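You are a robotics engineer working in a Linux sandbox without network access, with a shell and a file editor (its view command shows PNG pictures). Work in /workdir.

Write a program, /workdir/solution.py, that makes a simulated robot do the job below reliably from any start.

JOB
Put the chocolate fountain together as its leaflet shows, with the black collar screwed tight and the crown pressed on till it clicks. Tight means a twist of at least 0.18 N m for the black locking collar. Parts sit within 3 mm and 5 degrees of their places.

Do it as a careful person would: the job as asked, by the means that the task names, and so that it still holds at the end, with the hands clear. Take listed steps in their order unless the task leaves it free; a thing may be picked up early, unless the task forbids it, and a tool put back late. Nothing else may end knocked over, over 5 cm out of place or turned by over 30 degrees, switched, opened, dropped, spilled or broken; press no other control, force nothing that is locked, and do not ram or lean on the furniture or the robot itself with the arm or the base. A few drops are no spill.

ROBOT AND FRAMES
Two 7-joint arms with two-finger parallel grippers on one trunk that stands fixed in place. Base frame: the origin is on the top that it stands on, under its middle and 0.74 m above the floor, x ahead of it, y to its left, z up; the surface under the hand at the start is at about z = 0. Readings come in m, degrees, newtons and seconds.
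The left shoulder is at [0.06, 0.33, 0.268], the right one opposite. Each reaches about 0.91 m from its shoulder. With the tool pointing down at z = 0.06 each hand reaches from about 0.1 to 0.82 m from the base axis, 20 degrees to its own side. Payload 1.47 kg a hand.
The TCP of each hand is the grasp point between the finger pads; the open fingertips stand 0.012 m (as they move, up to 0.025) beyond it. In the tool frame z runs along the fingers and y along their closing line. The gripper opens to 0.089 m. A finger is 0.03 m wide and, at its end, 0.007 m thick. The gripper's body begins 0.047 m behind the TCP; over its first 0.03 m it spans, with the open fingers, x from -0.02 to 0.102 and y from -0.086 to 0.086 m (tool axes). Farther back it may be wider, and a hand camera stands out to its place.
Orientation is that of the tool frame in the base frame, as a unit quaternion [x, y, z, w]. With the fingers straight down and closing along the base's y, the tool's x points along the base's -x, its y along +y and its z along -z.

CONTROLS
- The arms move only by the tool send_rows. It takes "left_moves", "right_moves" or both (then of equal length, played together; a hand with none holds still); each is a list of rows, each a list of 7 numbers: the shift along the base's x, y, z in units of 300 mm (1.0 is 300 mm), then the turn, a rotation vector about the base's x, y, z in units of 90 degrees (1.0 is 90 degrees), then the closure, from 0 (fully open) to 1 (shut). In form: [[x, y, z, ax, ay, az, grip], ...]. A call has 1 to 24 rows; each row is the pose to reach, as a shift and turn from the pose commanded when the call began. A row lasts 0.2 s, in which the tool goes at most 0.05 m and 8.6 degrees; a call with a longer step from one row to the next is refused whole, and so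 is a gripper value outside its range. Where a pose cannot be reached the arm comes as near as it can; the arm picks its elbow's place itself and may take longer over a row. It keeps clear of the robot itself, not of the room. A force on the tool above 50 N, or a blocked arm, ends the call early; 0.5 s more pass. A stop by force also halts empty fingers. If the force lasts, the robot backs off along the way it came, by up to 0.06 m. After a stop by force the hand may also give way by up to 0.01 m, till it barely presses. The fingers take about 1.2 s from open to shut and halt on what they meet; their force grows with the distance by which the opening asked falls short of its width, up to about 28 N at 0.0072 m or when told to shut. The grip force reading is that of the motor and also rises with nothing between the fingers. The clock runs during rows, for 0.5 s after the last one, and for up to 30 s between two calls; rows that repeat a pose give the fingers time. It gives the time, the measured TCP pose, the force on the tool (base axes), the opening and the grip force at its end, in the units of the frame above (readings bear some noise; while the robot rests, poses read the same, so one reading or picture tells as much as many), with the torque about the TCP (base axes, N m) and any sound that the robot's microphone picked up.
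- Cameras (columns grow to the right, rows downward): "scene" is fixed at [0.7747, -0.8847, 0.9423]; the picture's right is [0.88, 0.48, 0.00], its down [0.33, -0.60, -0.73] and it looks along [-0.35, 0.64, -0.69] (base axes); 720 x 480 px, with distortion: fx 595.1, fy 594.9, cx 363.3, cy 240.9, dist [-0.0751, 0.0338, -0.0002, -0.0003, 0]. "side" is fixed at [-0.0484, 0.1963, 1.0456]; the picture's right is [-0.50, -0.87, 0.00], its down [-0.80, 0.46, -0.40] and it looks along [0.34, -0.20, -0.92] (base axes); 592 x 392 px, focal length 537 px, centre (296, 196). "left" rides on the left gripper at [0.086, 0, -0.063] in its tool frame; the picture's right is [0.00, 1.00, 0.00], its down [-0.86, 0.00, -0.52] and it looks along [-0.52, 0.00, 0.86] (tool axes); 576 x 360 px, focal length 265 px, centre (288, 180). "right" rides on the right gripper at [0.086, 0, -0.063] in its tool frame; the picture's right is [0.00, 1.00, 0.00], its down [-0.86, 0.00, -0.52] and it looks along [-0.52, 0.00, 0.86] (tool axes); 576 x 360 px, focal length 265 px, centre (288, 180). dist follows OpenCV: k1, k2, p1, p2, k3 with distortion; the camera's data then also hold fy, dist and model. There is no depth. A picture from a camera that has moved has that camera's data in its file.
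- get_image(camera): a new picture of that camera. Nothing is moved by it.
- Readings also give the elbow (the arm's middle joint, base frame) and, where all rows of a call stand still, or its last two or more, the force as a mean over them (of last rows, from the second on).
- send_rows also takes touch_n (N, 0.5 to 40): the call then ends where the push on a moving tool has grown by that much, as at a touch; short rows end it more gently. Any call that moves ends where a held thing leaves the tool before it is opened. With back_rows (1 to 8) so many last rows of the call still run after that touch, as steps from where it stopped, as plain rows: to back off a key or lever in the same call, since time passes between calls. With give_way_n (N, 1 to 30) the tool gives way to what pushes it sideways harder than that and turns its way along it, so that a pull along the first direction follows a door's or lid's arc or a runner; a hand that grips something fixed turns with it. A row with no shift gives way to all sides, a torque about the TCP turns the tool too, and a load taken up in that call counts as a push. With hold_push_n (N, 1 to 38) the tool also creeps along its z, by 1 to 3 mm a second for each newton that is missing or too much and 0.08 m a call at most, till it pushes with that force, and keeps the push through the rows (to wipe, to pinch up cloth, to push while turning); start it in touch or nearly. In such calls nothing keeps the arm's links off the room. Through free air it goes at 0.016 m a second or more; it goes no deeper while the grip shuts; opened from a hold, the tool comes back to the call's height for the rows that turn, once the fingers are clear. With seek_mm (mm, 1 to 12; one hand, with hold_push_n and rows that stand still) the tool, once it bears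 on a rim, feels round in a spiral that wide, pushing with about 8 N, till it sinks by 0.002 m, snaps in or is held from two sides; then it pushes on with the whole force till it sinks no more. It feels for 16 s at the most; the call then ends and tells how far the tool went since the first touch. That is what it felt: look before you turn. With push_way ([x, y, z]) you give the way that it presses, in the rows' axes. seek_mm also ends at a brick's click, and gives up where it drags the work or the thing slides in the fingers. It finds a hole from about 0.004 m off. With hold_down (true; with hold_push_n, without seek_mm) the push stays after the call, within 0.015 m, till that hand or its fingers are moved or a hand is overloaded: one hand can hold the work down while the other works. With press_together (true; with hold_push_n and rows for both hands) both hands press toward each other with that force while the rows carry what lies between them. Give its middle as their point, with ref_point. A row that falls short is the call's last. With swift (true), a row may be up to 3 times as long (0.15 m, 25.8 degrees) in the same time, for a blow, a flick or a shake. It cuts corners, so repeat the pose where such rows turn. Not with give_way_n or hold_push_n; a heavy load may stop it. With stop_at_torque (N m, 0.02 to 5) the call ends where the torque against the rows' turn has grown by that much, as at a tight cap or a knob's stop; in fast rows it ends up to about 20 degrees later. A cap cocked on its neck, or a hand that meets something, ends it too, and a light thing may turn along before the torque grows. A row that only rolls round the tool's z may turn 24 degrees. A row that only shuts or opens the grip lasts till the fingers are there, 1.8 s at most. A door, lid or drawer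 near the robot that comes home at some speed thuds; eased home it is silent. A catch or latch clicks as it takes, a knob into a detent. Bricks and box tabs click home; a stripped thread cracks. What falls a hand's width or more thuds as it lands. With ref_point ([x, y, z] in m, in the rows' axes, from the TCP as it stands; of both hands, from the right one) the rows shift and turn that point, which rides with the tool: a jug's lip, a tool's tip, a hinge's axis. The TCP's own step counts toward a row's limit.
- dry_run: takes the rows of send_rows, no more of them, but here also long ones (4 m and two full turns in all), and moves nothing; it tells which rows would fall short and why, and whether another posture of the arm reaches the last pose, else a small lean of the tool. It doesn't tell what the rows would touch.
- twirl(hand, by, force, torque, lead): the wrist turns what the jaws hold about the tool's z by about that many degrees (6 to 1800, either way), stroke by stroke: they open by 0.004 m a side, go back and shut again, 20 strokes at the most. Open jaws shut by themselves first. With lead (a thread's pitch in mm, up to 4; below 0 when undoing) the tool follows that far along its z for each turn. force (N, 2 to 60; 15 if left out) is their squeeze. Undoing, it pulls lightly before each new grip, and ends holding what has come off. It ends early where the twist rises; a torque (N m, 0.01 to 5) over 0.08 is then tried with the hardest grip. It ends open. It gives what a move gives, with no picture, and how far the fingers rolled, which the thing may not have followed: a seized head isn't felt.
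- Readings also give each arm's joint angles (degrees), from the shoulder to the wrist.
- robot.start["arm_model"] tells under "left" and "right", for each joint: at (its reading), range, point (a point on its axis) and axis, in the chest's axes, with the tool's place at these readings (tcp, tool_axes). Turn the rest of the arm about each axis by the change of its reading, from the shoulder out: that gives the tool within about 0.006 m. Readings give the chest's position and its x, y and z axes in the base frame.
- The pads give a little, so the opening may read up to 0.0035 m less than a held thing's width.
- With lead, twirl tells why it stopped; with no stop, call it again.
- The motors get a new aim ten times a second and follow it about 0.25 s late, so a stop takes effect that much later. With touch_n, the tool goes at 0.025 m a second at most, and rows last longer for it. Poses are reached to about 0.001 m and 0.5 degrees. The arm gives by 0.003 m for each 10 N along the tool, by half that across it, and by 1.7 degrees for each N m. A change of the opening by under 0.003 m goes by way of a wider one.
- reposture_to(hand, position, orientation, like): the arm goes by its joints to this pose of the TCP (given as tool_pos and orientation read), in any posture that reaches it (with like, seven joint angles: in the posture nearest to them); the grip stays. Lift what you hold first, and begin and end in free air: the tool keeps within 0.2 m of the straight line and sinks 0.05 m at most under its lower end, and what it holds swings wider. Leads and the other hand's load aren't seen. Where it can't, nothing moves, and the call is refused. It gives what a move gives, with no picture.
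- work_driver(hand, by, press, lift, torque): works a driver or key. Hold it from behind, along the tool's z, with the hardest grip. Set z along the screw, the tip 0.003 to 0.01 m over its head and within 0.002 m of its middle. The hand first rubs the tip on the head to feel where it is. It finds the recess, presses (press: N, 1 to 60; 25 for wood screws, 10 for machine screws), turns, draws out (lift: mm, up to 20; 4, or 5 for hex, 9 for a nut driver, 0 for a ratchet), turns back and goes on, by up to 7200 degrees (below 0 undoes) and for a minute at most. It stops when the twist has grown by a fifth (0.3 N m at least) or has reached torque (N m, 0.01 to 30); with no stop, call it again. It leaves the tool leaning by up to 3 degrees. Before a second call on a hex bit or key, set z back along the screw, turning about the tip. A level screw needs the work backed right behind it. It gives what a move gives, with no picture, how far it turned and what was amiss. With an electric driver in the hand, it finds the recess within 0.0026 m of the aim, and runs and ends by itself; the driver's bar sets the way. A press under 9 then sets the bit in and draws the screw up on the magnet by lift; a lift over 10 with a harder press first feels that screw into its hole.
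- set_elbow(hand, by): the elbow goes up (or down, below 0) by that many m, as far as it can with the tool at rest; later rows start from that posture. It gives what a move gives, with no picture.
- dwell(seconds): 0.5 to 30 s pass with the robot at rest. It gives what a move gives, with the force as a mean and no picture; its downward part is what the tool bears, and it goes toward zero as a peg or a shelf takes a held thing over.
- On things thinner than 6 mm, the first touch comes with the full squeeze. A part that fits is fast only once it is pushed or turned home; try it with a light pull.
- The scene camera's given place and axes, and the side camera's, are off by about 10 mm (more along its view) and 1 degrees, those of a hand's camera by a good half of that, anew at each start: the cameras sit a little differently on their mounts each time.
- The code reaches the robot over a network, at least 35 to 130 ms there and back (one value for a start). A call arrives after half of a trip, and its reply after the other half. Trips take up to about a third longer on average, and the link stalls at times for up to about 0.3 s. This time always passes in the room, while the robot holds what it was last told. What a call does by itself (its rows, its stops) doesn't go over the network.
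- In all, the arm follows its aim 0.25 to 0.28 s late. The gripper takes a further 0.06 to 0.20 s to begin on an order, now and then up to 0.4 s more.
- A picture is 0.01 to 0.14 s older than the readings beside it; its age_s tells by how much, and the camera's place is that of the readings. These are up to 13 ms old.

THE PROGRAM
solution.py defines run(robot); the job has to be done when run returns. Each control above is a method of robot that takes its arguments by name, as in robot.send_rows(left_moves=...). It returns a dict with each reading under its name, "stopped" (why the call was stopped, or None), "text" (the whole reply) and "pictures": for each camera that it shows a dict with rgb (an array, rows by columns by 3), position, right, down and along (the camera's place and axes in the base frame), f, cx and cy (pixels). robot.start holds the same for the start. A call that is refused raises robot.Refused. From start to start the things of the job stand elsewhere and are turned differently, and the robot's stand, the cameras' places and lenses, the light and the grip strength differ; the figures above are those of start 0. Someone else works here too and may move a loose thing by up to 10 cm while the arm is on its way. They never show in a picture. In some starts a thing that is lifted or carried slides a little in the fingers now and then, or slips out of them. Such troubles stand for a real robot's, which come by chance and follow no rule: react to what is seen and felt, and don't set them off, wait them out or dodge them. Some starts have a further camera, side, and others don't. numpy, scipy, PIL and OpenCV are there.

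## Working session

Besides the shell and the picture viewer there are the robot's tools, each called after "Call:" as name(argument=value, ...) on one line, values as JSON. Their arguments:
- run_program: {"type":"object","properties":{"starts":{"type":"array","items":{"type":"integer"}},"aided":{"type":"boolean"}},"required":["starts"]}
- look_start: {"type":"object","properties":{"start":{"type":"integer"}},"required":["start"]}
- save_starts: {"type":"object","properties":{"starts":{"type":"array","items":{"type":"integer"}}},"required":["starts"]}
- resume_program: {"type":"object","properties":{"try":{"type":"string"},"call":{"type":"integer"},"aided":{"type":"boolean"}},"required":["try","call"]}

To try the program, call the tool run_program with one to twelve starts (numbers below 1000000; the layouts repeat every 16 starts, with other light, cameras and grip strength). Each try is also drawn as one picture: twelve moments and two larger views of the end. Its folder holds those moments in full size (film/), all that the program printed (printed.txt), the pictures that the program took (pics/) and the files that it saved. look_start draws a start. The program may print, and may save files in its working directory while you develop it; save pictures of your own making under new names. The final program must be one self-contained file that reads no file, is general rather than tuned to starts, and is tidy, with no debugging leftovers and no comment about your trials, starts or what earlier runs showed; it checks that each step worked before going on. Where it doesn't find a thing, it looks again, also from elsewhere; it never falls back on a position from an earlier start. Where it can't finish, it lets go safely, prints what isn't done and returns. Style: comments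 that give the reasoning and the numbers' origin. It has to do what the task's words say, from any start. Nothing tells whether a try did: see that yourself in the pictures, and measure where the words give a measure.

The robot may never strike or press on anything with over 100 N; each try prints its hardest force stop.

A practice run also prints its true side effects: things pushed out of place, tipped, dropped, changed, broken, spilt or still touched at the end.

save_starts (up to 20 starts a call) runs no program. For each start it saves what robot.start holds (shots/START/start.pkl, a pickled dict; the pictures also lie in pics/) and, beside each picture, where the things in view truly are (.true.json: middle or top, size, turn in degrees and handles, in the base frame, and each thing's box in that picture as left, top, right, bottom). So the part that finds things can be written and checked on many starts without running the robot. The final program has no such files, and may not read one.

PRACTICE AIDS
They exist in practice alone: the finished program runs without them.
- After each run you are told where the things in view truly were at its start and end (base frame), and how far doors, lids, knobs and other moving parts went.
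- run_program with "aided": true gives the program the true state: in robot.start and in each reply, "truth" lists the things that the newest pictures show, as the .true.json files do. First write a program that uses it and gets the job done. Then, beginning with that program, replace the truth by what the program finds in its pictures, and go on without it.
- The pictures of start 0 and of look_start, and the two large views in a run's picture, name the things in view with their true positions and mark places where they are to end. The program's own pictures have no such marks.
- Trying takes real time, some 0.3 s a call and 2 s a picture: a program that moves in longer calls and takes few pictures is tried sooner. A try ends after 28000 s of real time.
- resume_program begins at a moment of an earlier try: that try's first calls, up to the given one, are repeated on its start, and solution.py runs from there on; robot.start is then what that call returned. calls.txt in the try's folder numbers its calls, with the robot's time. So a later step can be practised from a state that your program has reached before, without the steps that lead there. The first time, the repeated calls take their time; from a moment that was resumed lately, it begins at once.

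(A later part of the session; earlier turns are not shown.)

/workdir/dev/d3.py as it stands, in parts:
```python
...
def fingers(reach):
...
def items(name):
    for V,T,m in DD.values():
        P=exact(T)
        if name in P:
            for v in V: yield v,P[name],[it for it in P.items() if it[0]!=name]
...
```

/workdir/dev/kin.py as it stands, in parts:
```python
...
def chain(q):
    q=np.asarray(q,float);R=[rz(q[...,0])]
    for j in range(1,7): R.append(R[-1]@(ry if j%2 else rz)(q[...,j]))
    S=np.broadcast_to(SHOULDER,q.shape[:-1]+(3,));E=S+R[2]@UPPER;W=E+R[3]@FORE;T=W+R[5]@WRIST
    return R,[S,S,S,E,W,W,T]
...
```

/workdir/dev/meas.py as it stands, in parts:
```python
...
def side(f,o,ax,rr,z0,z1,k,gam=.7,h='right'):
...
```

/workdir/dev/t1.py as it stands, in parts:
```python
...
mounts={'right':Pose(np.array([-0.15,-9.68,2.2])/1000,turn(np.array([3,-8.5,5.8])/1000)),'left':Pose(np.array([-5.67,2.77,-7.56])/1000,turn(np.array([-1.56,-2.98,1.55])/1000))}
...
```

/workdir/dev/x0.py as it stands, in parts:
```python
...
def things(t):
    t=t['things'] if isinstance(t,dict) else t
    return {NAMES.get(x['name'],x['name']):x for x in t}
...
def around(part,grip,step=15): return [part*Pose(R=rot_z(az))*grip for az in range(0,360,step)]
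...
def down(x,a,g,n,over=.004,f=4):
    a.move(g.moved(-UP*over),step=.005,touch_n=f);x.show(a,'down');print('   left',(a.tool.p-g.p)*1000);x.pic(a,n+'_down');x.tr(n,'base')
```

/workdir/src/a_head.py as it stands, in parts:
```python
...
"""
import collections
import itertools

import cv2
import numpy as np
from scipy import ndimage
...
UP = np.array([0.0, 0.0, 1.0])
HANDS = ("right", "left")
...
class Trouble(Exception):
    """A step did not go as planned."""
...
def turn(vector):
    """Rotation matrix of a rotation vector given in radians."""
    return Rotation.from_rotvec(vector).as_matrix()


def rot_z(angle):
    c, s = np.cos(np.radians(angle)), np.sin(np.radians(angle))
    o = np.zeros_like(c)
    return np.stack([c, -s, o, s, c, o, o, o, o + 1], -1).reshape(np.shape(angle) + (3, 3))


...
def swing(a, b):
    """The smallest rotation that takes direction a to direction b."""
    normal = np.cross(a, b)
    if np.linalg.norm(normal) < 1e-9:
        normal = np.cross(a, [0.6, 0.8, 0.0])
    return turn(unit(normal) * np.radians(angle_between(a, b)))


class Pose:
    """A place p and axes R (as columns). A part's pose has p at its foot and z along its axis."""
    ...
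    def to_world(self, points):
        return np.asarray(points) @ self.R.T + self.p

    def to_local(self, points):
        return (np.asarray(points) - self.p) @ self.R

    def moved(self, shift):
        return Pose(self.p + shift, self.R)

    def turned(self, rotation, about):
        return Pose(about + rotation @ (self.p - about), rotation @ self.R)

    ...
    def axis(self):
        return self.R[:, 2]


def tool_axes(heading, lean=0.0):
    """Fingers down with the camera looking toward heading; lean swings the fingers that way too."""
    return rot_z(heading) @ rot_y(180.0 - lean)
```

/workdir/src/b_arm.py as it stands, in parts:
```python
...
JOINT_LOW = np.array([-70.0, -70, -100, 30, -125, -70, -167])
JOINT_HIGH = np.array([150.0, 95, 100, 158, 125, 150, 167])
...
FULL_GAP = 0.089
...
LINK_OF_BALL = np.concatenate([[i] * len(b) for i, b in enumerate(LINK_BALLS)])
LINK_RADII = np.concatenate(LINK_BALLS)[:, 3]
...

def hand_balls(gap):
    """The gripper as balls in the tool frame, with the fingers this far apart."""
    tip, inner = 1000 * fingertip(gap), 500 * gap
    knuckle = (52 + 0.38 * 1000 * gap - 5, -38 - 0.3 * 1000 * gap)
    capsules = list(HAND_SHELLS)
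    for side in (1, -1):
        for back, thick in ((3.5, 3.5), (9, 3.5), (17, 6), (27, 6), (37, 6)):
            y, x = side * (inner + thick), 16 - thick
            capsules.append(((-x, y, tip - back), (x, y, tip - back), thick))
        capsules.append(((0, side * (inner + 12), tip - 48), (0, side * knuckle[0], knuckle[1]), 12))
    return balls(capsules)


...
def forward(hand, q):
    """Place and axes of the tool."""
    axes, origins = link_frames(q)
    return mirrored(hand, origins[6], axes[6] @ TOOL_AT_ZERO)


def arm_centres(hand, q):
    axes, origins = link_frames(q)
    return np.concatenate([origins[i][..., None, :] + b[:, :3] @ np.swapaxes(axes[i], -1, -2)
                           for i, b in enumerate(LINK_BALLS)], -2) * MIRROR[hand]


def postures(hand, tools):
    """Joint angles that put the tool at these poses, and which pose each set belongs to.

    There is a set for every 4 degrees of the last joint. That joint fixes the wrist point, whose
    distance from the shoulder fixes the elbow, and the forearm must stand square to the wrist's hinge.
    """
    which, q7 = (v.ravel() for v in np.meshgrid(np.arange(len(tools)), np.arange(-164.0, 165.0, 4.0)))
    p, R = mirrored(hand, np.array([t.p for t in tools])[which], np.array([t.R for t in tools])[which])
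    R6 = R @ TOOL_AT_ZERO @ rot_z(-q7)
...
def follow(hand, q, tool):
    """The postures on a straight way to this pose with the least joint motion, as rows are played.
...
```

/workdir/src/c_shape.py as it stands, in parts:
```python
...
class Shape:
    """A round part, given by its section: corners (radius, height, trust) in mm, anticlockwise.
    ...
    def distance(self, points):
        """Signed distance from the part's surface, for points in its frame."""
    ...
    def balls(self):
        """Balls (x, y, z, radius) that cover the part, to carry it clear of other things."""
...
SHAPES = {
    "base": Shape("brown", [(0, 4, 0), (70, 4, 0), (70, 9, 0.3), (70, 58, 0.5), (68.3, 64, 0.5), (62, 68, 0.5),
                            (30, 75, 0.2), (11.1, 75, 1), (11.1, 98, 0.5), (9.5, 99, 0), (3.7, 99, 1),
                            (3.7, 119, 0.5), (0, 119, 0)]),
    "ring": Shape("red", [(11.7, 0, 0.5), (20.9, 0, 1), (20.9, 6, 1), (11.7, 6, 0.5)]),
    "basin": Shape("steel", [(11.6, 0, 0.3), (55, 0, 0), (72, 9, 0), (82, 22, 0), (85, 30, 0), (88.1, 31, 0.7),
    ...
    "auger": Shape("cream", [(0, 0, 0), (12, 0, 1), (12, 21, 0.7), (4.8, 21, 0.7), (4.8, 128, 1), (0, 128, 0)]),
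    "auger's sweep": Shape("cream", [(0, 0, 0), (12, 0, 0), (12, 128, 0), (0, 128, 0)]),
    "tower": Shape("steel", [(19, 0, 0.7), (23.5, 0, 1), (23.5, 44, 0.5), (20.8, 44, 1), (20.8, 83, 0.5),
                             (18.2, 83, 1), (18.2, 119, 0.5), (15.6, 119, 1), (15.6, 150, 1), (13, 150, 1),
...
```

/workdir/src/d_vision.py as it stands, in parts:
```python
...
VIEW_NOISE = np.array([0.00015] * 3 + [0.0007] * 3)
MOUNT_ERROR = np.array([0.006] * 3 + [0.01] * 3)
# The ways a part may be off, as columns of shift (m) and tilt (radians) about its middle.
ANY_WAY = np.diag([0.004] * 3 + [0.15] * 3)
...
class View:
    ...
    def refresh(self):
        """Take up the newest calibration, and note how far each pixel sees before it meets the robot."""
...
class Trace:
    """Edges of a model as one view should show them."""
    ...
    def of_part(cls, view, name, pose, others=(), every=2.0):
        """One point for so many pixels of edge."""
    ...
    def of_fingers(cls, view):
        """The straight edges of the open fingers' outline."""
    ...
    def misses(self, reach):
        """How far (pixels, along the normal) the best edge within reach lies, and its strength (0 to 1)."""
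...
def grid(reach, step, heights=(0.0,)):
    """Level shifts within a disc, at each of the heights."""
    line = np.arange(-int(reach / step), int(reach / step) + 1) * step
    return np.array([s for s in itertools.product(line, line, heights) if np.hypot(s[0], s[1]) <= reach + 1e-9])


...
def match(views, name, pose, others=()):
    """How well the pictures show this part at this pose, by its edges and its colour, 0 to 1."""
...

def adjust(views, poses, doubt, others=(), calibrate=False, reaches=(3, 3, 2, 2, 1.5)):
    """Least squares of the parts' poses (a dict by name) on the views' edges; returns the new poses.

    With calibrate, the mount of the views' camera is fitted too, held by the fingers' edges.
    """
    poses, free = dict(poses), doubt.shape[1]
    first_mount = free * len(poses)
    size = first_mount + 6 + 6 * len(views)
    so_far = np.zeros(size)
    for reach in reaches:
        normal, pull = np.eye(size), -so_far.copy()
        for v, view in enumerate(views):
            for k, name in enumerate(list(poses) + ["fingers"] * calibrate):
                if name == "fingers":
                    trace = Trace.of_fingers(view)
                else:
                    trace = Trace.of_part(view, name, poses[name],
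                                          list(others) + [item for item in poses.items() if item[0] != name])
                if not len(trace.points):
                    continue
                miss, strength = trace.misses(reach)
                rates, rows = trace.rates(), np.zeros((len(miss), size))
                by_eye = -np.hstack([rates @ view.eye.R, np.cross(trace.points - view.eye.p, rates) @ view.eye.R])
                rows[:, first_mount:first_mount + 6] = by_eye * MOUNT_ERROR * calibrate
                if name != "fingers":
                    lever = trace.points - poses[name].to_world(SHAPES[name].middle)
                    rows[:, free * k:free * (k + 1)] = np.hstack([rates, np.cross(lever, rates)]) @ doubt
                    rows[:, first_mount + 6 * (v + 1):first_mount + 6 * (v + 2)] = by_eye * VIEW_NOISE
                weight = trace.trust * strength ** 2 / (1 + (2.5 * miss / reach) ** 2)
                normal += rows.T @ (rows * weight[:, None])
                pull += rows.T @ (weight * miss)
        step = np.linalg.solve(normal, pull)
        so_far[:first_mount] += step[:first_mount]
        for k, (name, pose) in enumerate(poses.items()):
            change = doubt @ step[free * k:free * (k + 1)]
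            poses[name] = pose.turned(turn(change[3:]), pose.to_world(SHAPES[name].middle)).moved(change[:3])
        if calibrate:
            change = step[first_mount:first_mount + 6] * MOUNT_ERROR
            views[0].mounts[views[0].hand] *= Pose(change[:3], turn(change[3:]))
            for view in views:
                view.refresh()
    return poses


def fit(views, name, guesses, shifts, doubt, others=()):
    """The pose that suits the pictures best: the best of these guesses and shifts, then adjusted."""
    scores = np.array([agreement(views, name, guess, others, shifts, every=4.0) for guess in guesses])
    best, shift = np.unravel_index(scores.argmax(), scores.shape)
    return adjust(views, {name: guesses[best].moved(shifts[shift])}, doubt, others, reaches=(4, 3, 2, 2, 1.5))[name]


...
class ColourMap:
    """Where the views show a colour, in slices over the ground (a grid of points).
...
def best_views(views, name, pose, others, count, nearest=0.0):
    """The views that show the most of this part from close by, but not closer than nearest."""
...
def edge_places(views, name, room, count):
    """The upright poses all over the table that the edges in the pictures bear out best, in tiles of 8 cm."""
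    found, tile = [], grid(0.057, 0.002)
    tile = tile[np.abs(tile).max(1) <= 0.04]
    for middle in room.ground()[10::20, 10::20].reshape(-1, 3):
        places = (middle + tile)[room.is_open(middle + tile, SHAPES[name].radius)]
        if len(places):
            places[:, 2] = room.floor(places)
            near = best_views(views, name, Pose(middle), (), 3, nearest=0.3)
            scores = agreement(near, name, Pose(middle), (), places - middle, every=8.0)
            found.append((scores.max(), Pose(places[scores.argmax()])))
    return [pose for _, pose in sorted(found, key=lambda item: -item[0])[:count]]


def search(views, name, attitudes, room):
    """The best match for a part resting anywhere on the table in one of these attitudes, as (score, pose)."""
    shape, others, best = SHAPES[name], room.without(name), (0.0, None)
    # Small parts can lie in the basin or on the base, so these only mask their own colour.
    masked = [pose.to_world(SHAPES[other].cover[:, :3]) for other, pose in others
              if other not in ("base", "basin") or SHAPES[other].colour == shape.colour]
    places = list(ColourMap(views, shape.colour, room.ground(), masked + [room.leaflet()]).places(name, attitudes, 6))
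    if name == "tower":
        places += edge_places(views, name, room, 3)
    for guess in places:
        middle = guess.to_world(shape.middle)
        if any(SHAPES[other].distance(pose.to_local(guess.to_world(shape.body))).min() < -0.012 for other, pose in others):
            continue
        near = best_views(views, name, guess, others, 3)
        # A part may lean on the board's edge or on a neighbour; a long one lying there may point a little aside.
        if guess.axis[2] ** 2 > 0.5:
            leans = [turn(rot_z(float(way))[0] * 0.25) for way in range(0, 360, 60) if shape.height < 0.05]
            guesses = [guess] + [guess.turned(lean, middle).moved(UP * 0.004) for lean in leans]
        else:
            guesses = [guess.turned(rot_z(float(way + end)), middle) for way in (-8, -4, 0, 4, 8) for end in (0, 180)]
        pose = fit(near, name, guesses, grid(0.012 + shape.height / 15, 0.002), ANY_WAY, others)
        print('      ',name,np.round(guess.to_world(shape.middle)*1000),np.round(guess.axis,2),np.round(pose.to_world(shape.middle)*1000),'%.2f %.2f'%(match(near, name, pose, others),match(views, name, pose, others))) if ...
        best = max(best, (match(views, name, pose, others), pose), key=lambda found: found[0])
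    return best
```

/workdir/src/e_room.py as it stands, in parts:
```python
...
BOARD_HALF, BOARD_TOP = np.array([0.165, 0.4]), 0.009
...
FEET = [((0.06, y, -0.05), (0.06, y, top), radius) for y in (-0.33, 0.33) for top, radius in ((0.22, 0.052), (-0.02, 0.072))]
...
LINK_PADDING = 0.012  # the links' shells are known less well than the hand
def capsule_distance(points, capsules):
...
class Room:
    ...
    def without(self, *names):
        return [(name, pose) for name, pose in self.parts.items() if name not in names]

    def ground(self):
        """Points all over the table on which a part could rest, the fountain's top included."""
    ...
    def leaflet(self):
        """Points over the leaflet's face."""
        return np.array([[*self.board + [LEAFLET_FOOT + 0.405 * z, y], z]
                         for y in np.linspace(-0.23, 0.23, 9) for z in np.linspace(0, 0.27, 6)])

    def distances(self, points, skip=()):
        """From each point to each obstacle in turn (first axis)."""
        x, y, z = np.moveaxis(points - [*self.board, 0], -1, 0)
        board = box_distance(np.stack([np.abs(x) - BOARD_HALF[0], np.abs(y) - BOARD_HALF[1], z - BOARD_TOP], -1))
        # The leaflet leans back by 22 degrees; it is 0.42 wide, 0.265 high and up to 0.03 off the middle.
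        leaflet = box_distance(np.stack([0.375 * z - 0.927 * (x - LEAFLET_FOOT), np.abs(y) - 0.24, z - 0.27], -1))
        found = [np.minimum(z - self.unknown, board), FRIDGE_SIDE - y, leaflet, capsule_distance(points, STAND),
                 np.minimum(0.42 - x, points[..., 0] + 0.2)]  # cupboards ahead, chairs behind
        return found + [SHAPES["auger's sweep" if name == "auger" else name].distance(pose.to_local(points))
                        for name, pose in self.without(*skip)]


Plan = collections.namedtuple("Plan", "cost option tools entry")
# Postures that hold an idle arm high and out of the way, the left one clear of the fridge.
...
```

```bash
cd /workdir && df -h . | tail -1 && python3 - <<'E'
s=open('src/a_head.py').read()
s=s.replace("import collections\nimport itertools\n","import collections\nimport functools\nimport itertools\nimport time\n")
s=s.replace('''def tool_axes(''','''def around(part, tool):
    """A tool pose given in a round part's frame, turned about its axis in steps of 15 degrees."""
    return [part * Pose(R=rot_z(float(way))) * tool for way in range(0, 360, 15)]


def tool_axes(''')
open('src/a_head.py','w').write(s)
s=open('src/b_arm.py').read()
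s=s.replace("def hand_balls(gap):","@functools.lru_cache(maxsize=64)\ndef hand_balls(gap):")
s=s.replace('''def postures(hand, tools):''','''def joint_distance(a, b):
    """How far apart postures are, in degrees; the wrist's joints swing less and so count less."""
    return np.linalg.norm((a - b) * [1, 1, 1, 1, 0.7, 0.7, 0.4], axis=-1)


def postures(hand, tools):''')
open('src/b_arm.py','w').write(s)
s=open('src/c_shape.py').read()
s=s.replace('''    "auger's sweep": Shape("cream", [(0, 0, 0), (12, 0, 0), (12, 128, 0), (0, 128, 0)]),\n''','')
s=s.rstrip()+'''
# What the arms keep clear of: the auger with its flights, and the base with its knob on any side.
BULKS = dict(SHAPES, auger=Shape("cream", [(0, 0, 0), (12, 0, 0), (12, 128, 0), (0, 128, 0)]),
             base=Shape("brown", [(0, 0, 0), (82, 0, 0), (82, 48, 0), (70, 50, 0), (68, 64, 0), (30, 74.5, 0),
                                  (11, 74.5, 0), (11, 99, 0), (4, 99, 0), (4, 119, 0), (0, 119, 0)]))
'''
open('src/c_shape.py','w').write(s)

s=open('src/e_room.py').read()
room=s[:s.index('Plan = collections')].rstrip()+'\n'
room=room.replace('''[SHAPES["auger's sweep" if name == "auger" else name].distance(pose.to_local(points))
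                        for name, pose in self.without(*skip)]''','''[BULKS[name].distance(pose.to_local(points)) for name, pose in self.without(*skip)]''')
open('src/e_room.py','w').write(room)
E
cat > src/f_moves.py <<'E'


# --------------------------------------------------------------------------------------- moving

# An option's tools are the pose that matters and then the way out from it; its load is the hand as balls.
Option = collections.namedtuple("Option", "cost tools load")
# A plan has the number of its option, the posture at its first pose, and that at its last.
Plan = collections.namedtuple("Plan", "cost option posture entry")
# Postures that hold an idle arm high and out of the way, the left one clear of the fridge.
PARKED = {"left": np.array([22.0, -5, 5, 50, 0, 75, 0]), "right": np.array([-25.0, -20, 0, 70, 0, 90, 0])}
STILL = (np.zeros(3), np.zeros(3))


class Link:
    """The robot's controls, with the newest readings kept, and the number of clicks heard."""

    def __init__(self, robot):
        self.robot, self.reply, self.clicks = robot, robot.start, 0

    def call(self, control, **arguments):
        try:
            reply = getattr(self.robot, control)(**arguments)
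        except self.robot.Refused as refusal:
            raise Trouble("%s was refused: %s" % (control, refusal)) from None
        if "left_tool_pos" in reply:
            self.reply = reply
        self.clicks += "click" in reply.get("text", "").lower()
        if "left the tool" in (reply.get("stopped") or ""):
            raise Trouble("the part slipped out of the fingers")
        return reply


def with_part(hand, name, in_hand):
    """The balls of a hand and those of the part in it, in the tool frame."""
    cover = BULKS[name].cover
    return np.vstack([hand, np.c_[in_hand.to_world(cover[:, :3]), cover[:, 3]]])


class Arm:
    """One arm: its readings, what it holds, and moves that keep clear of the room."""
    TRAVEL_MARGIN, CARRY_MARGIN = 0.02, 0.015

    def __init__(self, link, hand, room):
        self.link, self.hand, self.room, self.other = link, hand, room, None
        self.closure, self.held, self.in_hand = 0.0, None, None
        self.biases = []

    def reading(self, name):
        return np.array(self.link.reply[self.hand + "_" + name])

    @property
    def q(self):
        return self.reading("joint angles")

    @property
    def gap(self):
        return float(self.reading("finger_gap"))

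    @property
    def read_tool(self):
        return Pose(self.reading("tool_pos"), Rotation.from_quat(self.reading("orientation")).as_matrix())

    @property
    def tool(self):
        """The tool's pose as the camera's data give it; the plain reading is off by a steady mm."""
        bias = np.mean(self.biases, 0) if self.biases else np.zeros(6)
        return Pose(self.read_tool.p + bias[:3], turn(bias[3:]) @ self.read_tool.R)

    def load(self):
        """The hand and what it holds, as balls in the tool frame."""
        return with_part(hand_balls(self.gap), self.held, self.in_hand) if self.held else hand_balls(self.gap)

    def link_balls(self):
        return np.c_[arm_centres(self.hand, self.q), LINK_RADII]

    def all_balls(self):
        load = self.load()
        return np.vstack([self.link_balls(), np.c_[self.tool.to_world(load[:, :3]), load[:, 3]]])

    # ------------------------------------------------------------------------------- clearance

    def from_other(self, centres, radii):
        """The least distance of these balls from the other arm, less the 2 cm that the robot keeps itself."""
        other, centres = np.float32(self.other.all_balls()), np.float32(centres)
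        other = other[other[:, 3] > 0.01]  # the fingers' small balls lie within those 2 cm of larger ones
        squared = (centres ** 2).sum(-1)[..., None] + (other[:, :3] ** 2).sum(1) - 2 * centres @ other[:, :3].T
        return ((np.sqrt(np.abs(squared)) - other[:, 3]).min(-1) - radii).min(-1) - 0.03

    def load_clearance(self, p, R, load, skip=()):
        """For tool poses (any leading shape), the room that the load has to each obstacle (first axis)."""
        centres = p[..., None, :] + load[:, :3] @ np.swapaxes(R, -1, -2)
        distances = self.room.distances(centres, skip) + [capsule_distance(centres, FEET)]
        return np.array([(d - load[:, 3]).min(-1) for d in distances] + [self.from_other(centres, load[:, 3])])

    def link_clearance(self, q):
        """The same for the links, at postures q."""
        centres, radii = arm_centres(self.hand, q), LINK_RADII + LINK_PADDING
        feet = np.where(LINK_OF_BALL > 2, capsule_distance(centres, FEET), 1)
        distances = [(d - radii).min(-1) for d in self.room.distances(centres) + [feet]]
        near, far = LINK_OF_BALL <= 1, LINK_OF_BALL == 5
        ends = np.concatenate([centres[..., far, :], forward(self.hand, q)[0][..., None, :]], -2)
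        own = np.linalg.norm(ends[..., None, :] - centres[..., None, near, :], axis=-1).min((-1, -2)) - 0.11
        return np.array(distances + [own, self.from_other(centres, radii)])

    def clearance(self, q, load):
        return np.concatenate([self.link_clearance(q), self.load_clearance(*forward(self.hand, q), load)])

    def hand_room(self, option, skip=()):
        """The least room that an option leaves the hand. The fingers may come as near to the floor as they like."""
        p, R = np.array([t.p for t in option.tools]), np.array([t.R for t in option.tools])
        room = self.load_clearance(p, R, option.load, skip).min(1)
        return min(room[0] + 0.02 * (room[0] > 0), room[1:].min())

    # -------------------------------------------------------------------------------- planning

    def free_postures(self, options, skip, effort):
        """Yields batches of (costs, option numbers, postures) that reach the options, the cheapest first.

        The hand need not keep clear of the parts named in skip. A posture costs what effort says,
        and more for being cramped and for nearing a limit or a singularity.
        """
        q, which = postures(self.hand, [option.tools[0] for option in options])
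        cost = (np.array([option.cost for option in options], float)[which] + effort(q, which)
                + 4 * np.maximum(15 - np.minimum(q - JOINT_LOW, JOINT_HIGH - q), 0).sum(1)
                + np.maximum(np.abs(q[:, 2]) - 60, 0) + 3 * np.maximum(25 - np.abs(q[:, 5]), 0))
        hand_room = functools.lru_cache(None)(lambda i: self.hand_room(options[i], skip))
        order = np.argsort(cost)
        for batch in np.split(order, range(800, len(order), 800)):
            room = np.array([hand_room(i) for i in which[batch]])
            batch, room = batch[room > 0], room[room > 0]
            if len(batch):
                link_room = self.link_clearance(q[batch]).min(0)
                total = cost[batch] + 4000 * np.maximum(0.025 - link_room, 0) + 6000 * np.maximum(0.015 - room, 0)
                best = [k for k in np.argsort(total) if link_room[k] > 0]
                if best:
                    yield total[best], which[batch[best]], q[batch[best]]

    def plans(self, options, skip=(), effort=None):
        """Yields Plans, best first; unless told otherwise, the effort is the motion to get there."""
        tries = collections.Counter()
        effort = effort or (lambda q, _: 0.5 * joint_distance(q, self.q))
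        for batch in self.free_postures(options, skip, effort) if options else ():
            for cost, option, q in zip(*batch):
                tries[option] += 1
                way = self.straight_way(q, options[option].tools[1:]) if tries[option] <= 3 else None
                if way is not None:
                    yield Plan(cost, option, q, way[-1])

    def straight_way(self, q, tools):
        """The postures from q straight through these poses, or None if the links cannot go that way."""
        way = np.array([q])
        for tool in tools:
            leg = follow(self.hand, way[-1], tool)
            if leg is None or self.link_clearance(leg[1:]).min() < 0:
                return None
            way = np.vstack([way, leg[1:]])
        return way

    def carry_way(self, q, load, skip, over, down, aside):
        """Poses that carry the load from posture q to the pose over, from where the arm can go down.

        The load stays as low as it can, so that a slip does little harm, and rises at over + aside.
        """
        start = Pose(*forward(self.hand, q))
        bottoms = [(tool.to_world(load[:, :3])[:, 2] - load[:, 3]).min() for tool in (start, over)]
        for lift in (0.03, 0.06, 0.11, 0.17, 0.27):
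            up, beside = start.moved(UP * lift), over.moved(aside)
            rise = bottoms[1] - bottoms[0] - lift
            tools = [up] + [beside.moved(-UP * rise)] * bool(rise > 0.01) + [beside, over]
            lifted = self.straight_way(q, [up])
            way = None if lifted is None else self.straight_way(lifted[-1], tools[1:])
            if way is not None and self.straight_way(way[-1], [down]) is not None:
                room = self.load_clearance(*forward(self.hand, way), load, skip)
                least = np.clip(room[:, [0, -1]].min(1) - 0.003, 0.001, self.CARRY_MARGIN)
                if (room >= least[:, None]).all():
                    return tools
        return None

    def route(self, goal):
        """Postures from here to the goal, between which the joints can turn evenly; None if there are none."""
        start, load = self.q, self.load()
        # Where an end lies nearer to an obstacle than the margin, the way must only come no nearer.
        least = np.minimum(self.clearance(np.array([start, goal]), load).min(1) - 0.002, self.TRAVEL_MARGIN)[:, None]

        def advance(a, b):
            """The farthest posture on the way from a to b that is free."""
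            way = np.linspace(a, b, int(np.abs(a - b).max() / 2.5) + 2)
            for first in range(1, len(way), 12):
                blocked = (self.clearance(way[first:first + 12], load) < least).any(0)
                if blocked.any():
                    return way[max(first + blocked.argmax() - 2, 0)]
            return b

        # Two trees of free ways grow from the ends toward random postures until they meet.
        trees, chance = ([[start]], [[goal]]), np.random.default_rng(0)
        for attempt in range(300):
            aim = start + (goal - start) * chance.random() + chance.normal(0, min(10 + attempt, 50), 7)
            aim = np.clip(aim, JOINT_LOW + 3, JOINT_HIGH - 3) if attempt else goal
            met = []
            for tree in trees[::(-1) ** attempt]:
                branch = min(tree, key=lambda way: np.linalg.norm(way[-1] - aim))
                aim = advance(branch[-1], aim)
                met.append(branch + [aim])
                tree += [met[-1]] * bool(np.abs(aim - branch[-1]).max() > 3)
            if np.allclose(met[0][-1], met[1][-1]):
                out, back = met[::(-1) ** attempt]
                stops, route = out[1:] + back[-2::-1], [start]
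                while stops:
                    last = max([0] + [i for i, stop in enumerate(stops) if advance(route[-1], stop) is stop])
                    route, stops = route + [stops[last]], stops[last + 1:]
                return route
        return None

    # ----------------------------------------------------------------------------------- going

    def enter(self, plans):
        """Travel to the entry of the first of these plans that a free way leads to, and return it."""
        for plan in itertools.islice(plans, 6):
            route = self.route(plan.entry)
            if route:
                self.travel(route)
                return plan
        raise Trouble("the %s arm finds no free way" % self.hand)

    def travel(self, route):
        """Go by the joints, in legs of 50 degrees so that the robot keeps to the planned way."""
        for a, b in zip(route, route[1:]):
            for q in np.linspace(a, b, int(np.abs(a - b).max() / 50) + 2)[1:]:
                p, R = forward(self.hand, q)
                reply = self.link.call("reposture_to", hand=self.hand, position=p.tolist(), like=q.tolist(),
                                       orientation=Rotation.from_matrix(R).as_quat().tolist())
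                if reply["stopped"]:
                    raise Trouble("the %s arm was stopped on its way: %s" % (self.hand, reply["stopped"]))

    def park(self):
        goal = np.r_[PARKED[self.hand][:6], np.clip(self.q[6], -150, 150)]
        if np.linalg.norm(arm_centres(self.hand, self.q) - arm_centres(self.hand, goal), axis=1).max() > 0.05:
            self.enter([Plan(0, 0, goal, goal)])

    def rows(self, rows, **options):
        """Play rows of (shift, rotation vector in radians); returns why they were stopped, if they were."""
        rows = [[*np.asarray(shift) / 0.3, *np.asarray(twist) / (np.pi / 2), self.closure] for shift, twist in rows]
        return self.link.call("send_rows", **{self.hand + "_moves": np.array(rows).tolist()}, **options)["stopped"]

    def move(self, tool, step=0.025, **options):
        """Go straight toward this pose, by at most step and 6 degrees a row, easing in and out."""
        shift, twist = tool.p - self.tool.p, Rotation.from_matrix(tool.R @ self.tool.R.T).as_rotvec()
        count = int(max(np.linalg.norm(shift) / step, np.linalg.norm(twist) / 0.105))
        shares = np.cumsum([0.5] + [1.0] * count + [0.5]) / (count + 1)
        done = 0.0
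        for first in range(0, len(shares), 24):
            part = shares[first:first + 24]
            stopped = self.rows([(shift * (s - done), twist * (s - done)) for s in part], **options)
            if stopped:
                return stopped
            done = part[-1]
        return None

    def go(self, tool):
        """Move through free air, where nothing should stop the arm."""
        stopped = self.move(tool)
        if np.linalg.norm(self.tool.p - tool.p) > 0.006:
            raise Trouble("the %s arm fell short: %s" % (self.hand, stopped))

    def back_off(self):
        """Draw the hand back along its fingers, else up, till it is 2 cm clear of all things."""
        tool, best = self.tool, (-1.0, None)
        for length, way in itertools.product((0.05, 0.08, 0.12), (-tool.axis, UP)):
            line = [tool.moved(way * share * length) for share in np.linspace(0, 1, 9)]
            room = self.load_clearance(np.array([t.p for t in line]), tool.R, self.load())
            if (room.min(1) > np.minimum(room[:, 0], 0.01) - 0.004).all() and follow(self.hand, self.q, line[-1]) is not None:
                best = max(best, (min(room[:, -1].min(), 0.02), line[-1]), key=lambda found: found[0])
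        self.move(best[1] or tool.moved(-tool.axis * 0.05))

    def set_gap(self, gap):
        self.closure = float(np.clip(1 - gap / FULL_GAP, 0, 1))
        self.rows([STILL] * 2)
E
python3 - <<'E'
s=open('/workdir/src/d_vision.py').read()
old=s[s.index('def adjust('):s.index('def fit(')]
new='''def adjust(views, poses, doubt, others=(), calibrate=False, reaches=(3, 3, 2, 2, 1.5)):
    """Least squares of the parts' poses (a dict by name) on the views' edges; returns the new poses.

    With calibrate, the cameras' mounts are fitted too, held by the edges of the open fingers.
    """
    poses, free = dict(poses), doubt.shape[1]
    ends = np.cumsum([0] + [free] * len(poses) + [6] * (len(HANDS) + len(views)))
    columns = {key: slice(a, b) for key, a, b in zip([*poses, *HANDS, *views], ends, ends[1:])}
    so_far = np.zeros(ends[-1])
    for reach in reaches:
        normal, pull = np.eye(ends[-1]), -so_far.copy()
        for view, name in itertools.product(views, list(poses) + ["fingers"] * calibrate):
            if name == "fingers":
                trace = Trace.of_fingers(view)
            else:
                trace = Trace.of_part(view, name, poses[name],
                                      list(others) + [item for item in poses.items() if item[0] != name])
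            if not len(trace.points):
                continue
            miss, strength = trace.misses(reach)
            rates, rows = trace.rates(), np.zeros((len(miss), ends[-1]))
            by_eye = -np.hstack([rates @ view.eye.R, np.cross(trace.points - view.eye.p, rates) @ view.eye.R])
            rows[:, columns[view.hand]] = by_eye * MOUNT_ERROR * calibrate
            if name != "fingers":
                lever = trace.points - poses[name].to_world(SHAPES[name].middle)
                rows[:, columns[name]] = np.hstack([rates, np.cross(lever, rates)]) @ doubt
                rows[:, columns[view]] = by_eye * VIEW_NOISE
            weight = trace.trust * strength ** 2 / (1 + (2.5 * miss / reach) ** 2)
            normal += rows.T @ (rows * weight[:, None])
            pull += rows.T @ (weight * miss)
        step = np.linalg.solve(normal, pull)
        for name, pose in poses.items():
            so_far[columns[name]] += step[columns[name]]
            change = doubt @ step[columns[name]]
            poses[name] = pose.turned(turn(change[3:]), pose.to_world(SHAPES[name].middle)).moved(change[:3])
        if calibrate:
            for hand in HANDS:
                change = step[columns[hand]] * MOUNT_ERROR
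                views[0].mounts[hand] *= Pose(change[:3], turn(change[3:]))
            for view in views:
                view.refresh()
    return poses


'''
s=s.replace(old,new)
old=s[s.index('def search('):]
new='''def variants(name, guess):
    """A guess at a loose part's pose, and the poses like it that fitting alone would not reach."""
    middle = guess.to_world(SHAPES[name].middle)
    if guess.axis[2] ** 2 < 0.5:  # it lies: it may point a little aside, or the other way
        return [guess.turned(rot_z(float(way + end)), middle) for way in (0, -4, 4, -8, 8) for end in (0, 180)]
    # It stands: on the table or on the board, and a low part may lean on the board's edge or a neighbour.
    level = guess.turned(swing(guess.axis, UP * np.sign(guess.axis[2])), middle)
    leans = [turn(rot_z(float(way))[0] * 0.25) for way in range(0, 360, 60) if SHAPES[name].height < 0.032]
    return ([guess] + [level.moved(UP * rise) for rise in (0, -BOARD_TOP, BOARD_TOP)]
            + [level.turned(lean, middle).moved(UP * rise) for lean in leans for rise in (-0.004, 0.004)])


def search(views, name, attitudes, room):
    """Where a part may rest on the table in one of these attitudes: (match, pose), the best first."""
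    shape, others, found = SHAPES[name], room.without(name), []
    # Small parts can lie in the basin or on the base, so these only mask their own colour.
    masked = [pose.to_world(SHAPES[other].cover[:, :3]) for other, pose in others
              if other not in ("base", "basin") or SHAPES[other].colour == shape.colour]
    places = list(ColourMap(views, shape.colour, room.ground(), masked + [room.leaflet()]).places(name, attitudes, 5))
    for guess in itertools.chain(places, edge_places(views, name, room, 3) if name == "tower" else ()):
        if any(SHAPES[other].distance(pose.to_local(guess.to_world(shape.body))).min() < -0.012 for other, pose in others):
            continue
        near = best_views(views, name, guess, others, 3)
        pose = fit(near, name, variants(name, guess), grid(0.01 + shape.height / 12, 0.002), ANY_WAY, others)
        found.append((match(views, name, pose, others), pose))
        if found[-1][0] > CERTAIN:
            break
    return sorted(found, key=lambda item: -item[0])
'''
s=s.replace(old,new)
s=s.replace('''    return [pose for _, pose in sorted(found, key=lambda item: -item[0])[:count]]''','''    for _, pose in sorted(found, key=lambda item: -item[0])[:count]:
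        yield pose''')
s=s.replace('''# The ways a part may be off''','''# A part's match is 0.45 to 0.85 where it is; look-alikes reach 0.48.
LIKELY, CERTAIN = 0.42, 0.54
# The ways a part may be off''')
open('/workdir/src/d_vision.py','w').write(s)
E
```

```text
/dev/vda        252G  1.9G   80G   3% /
```

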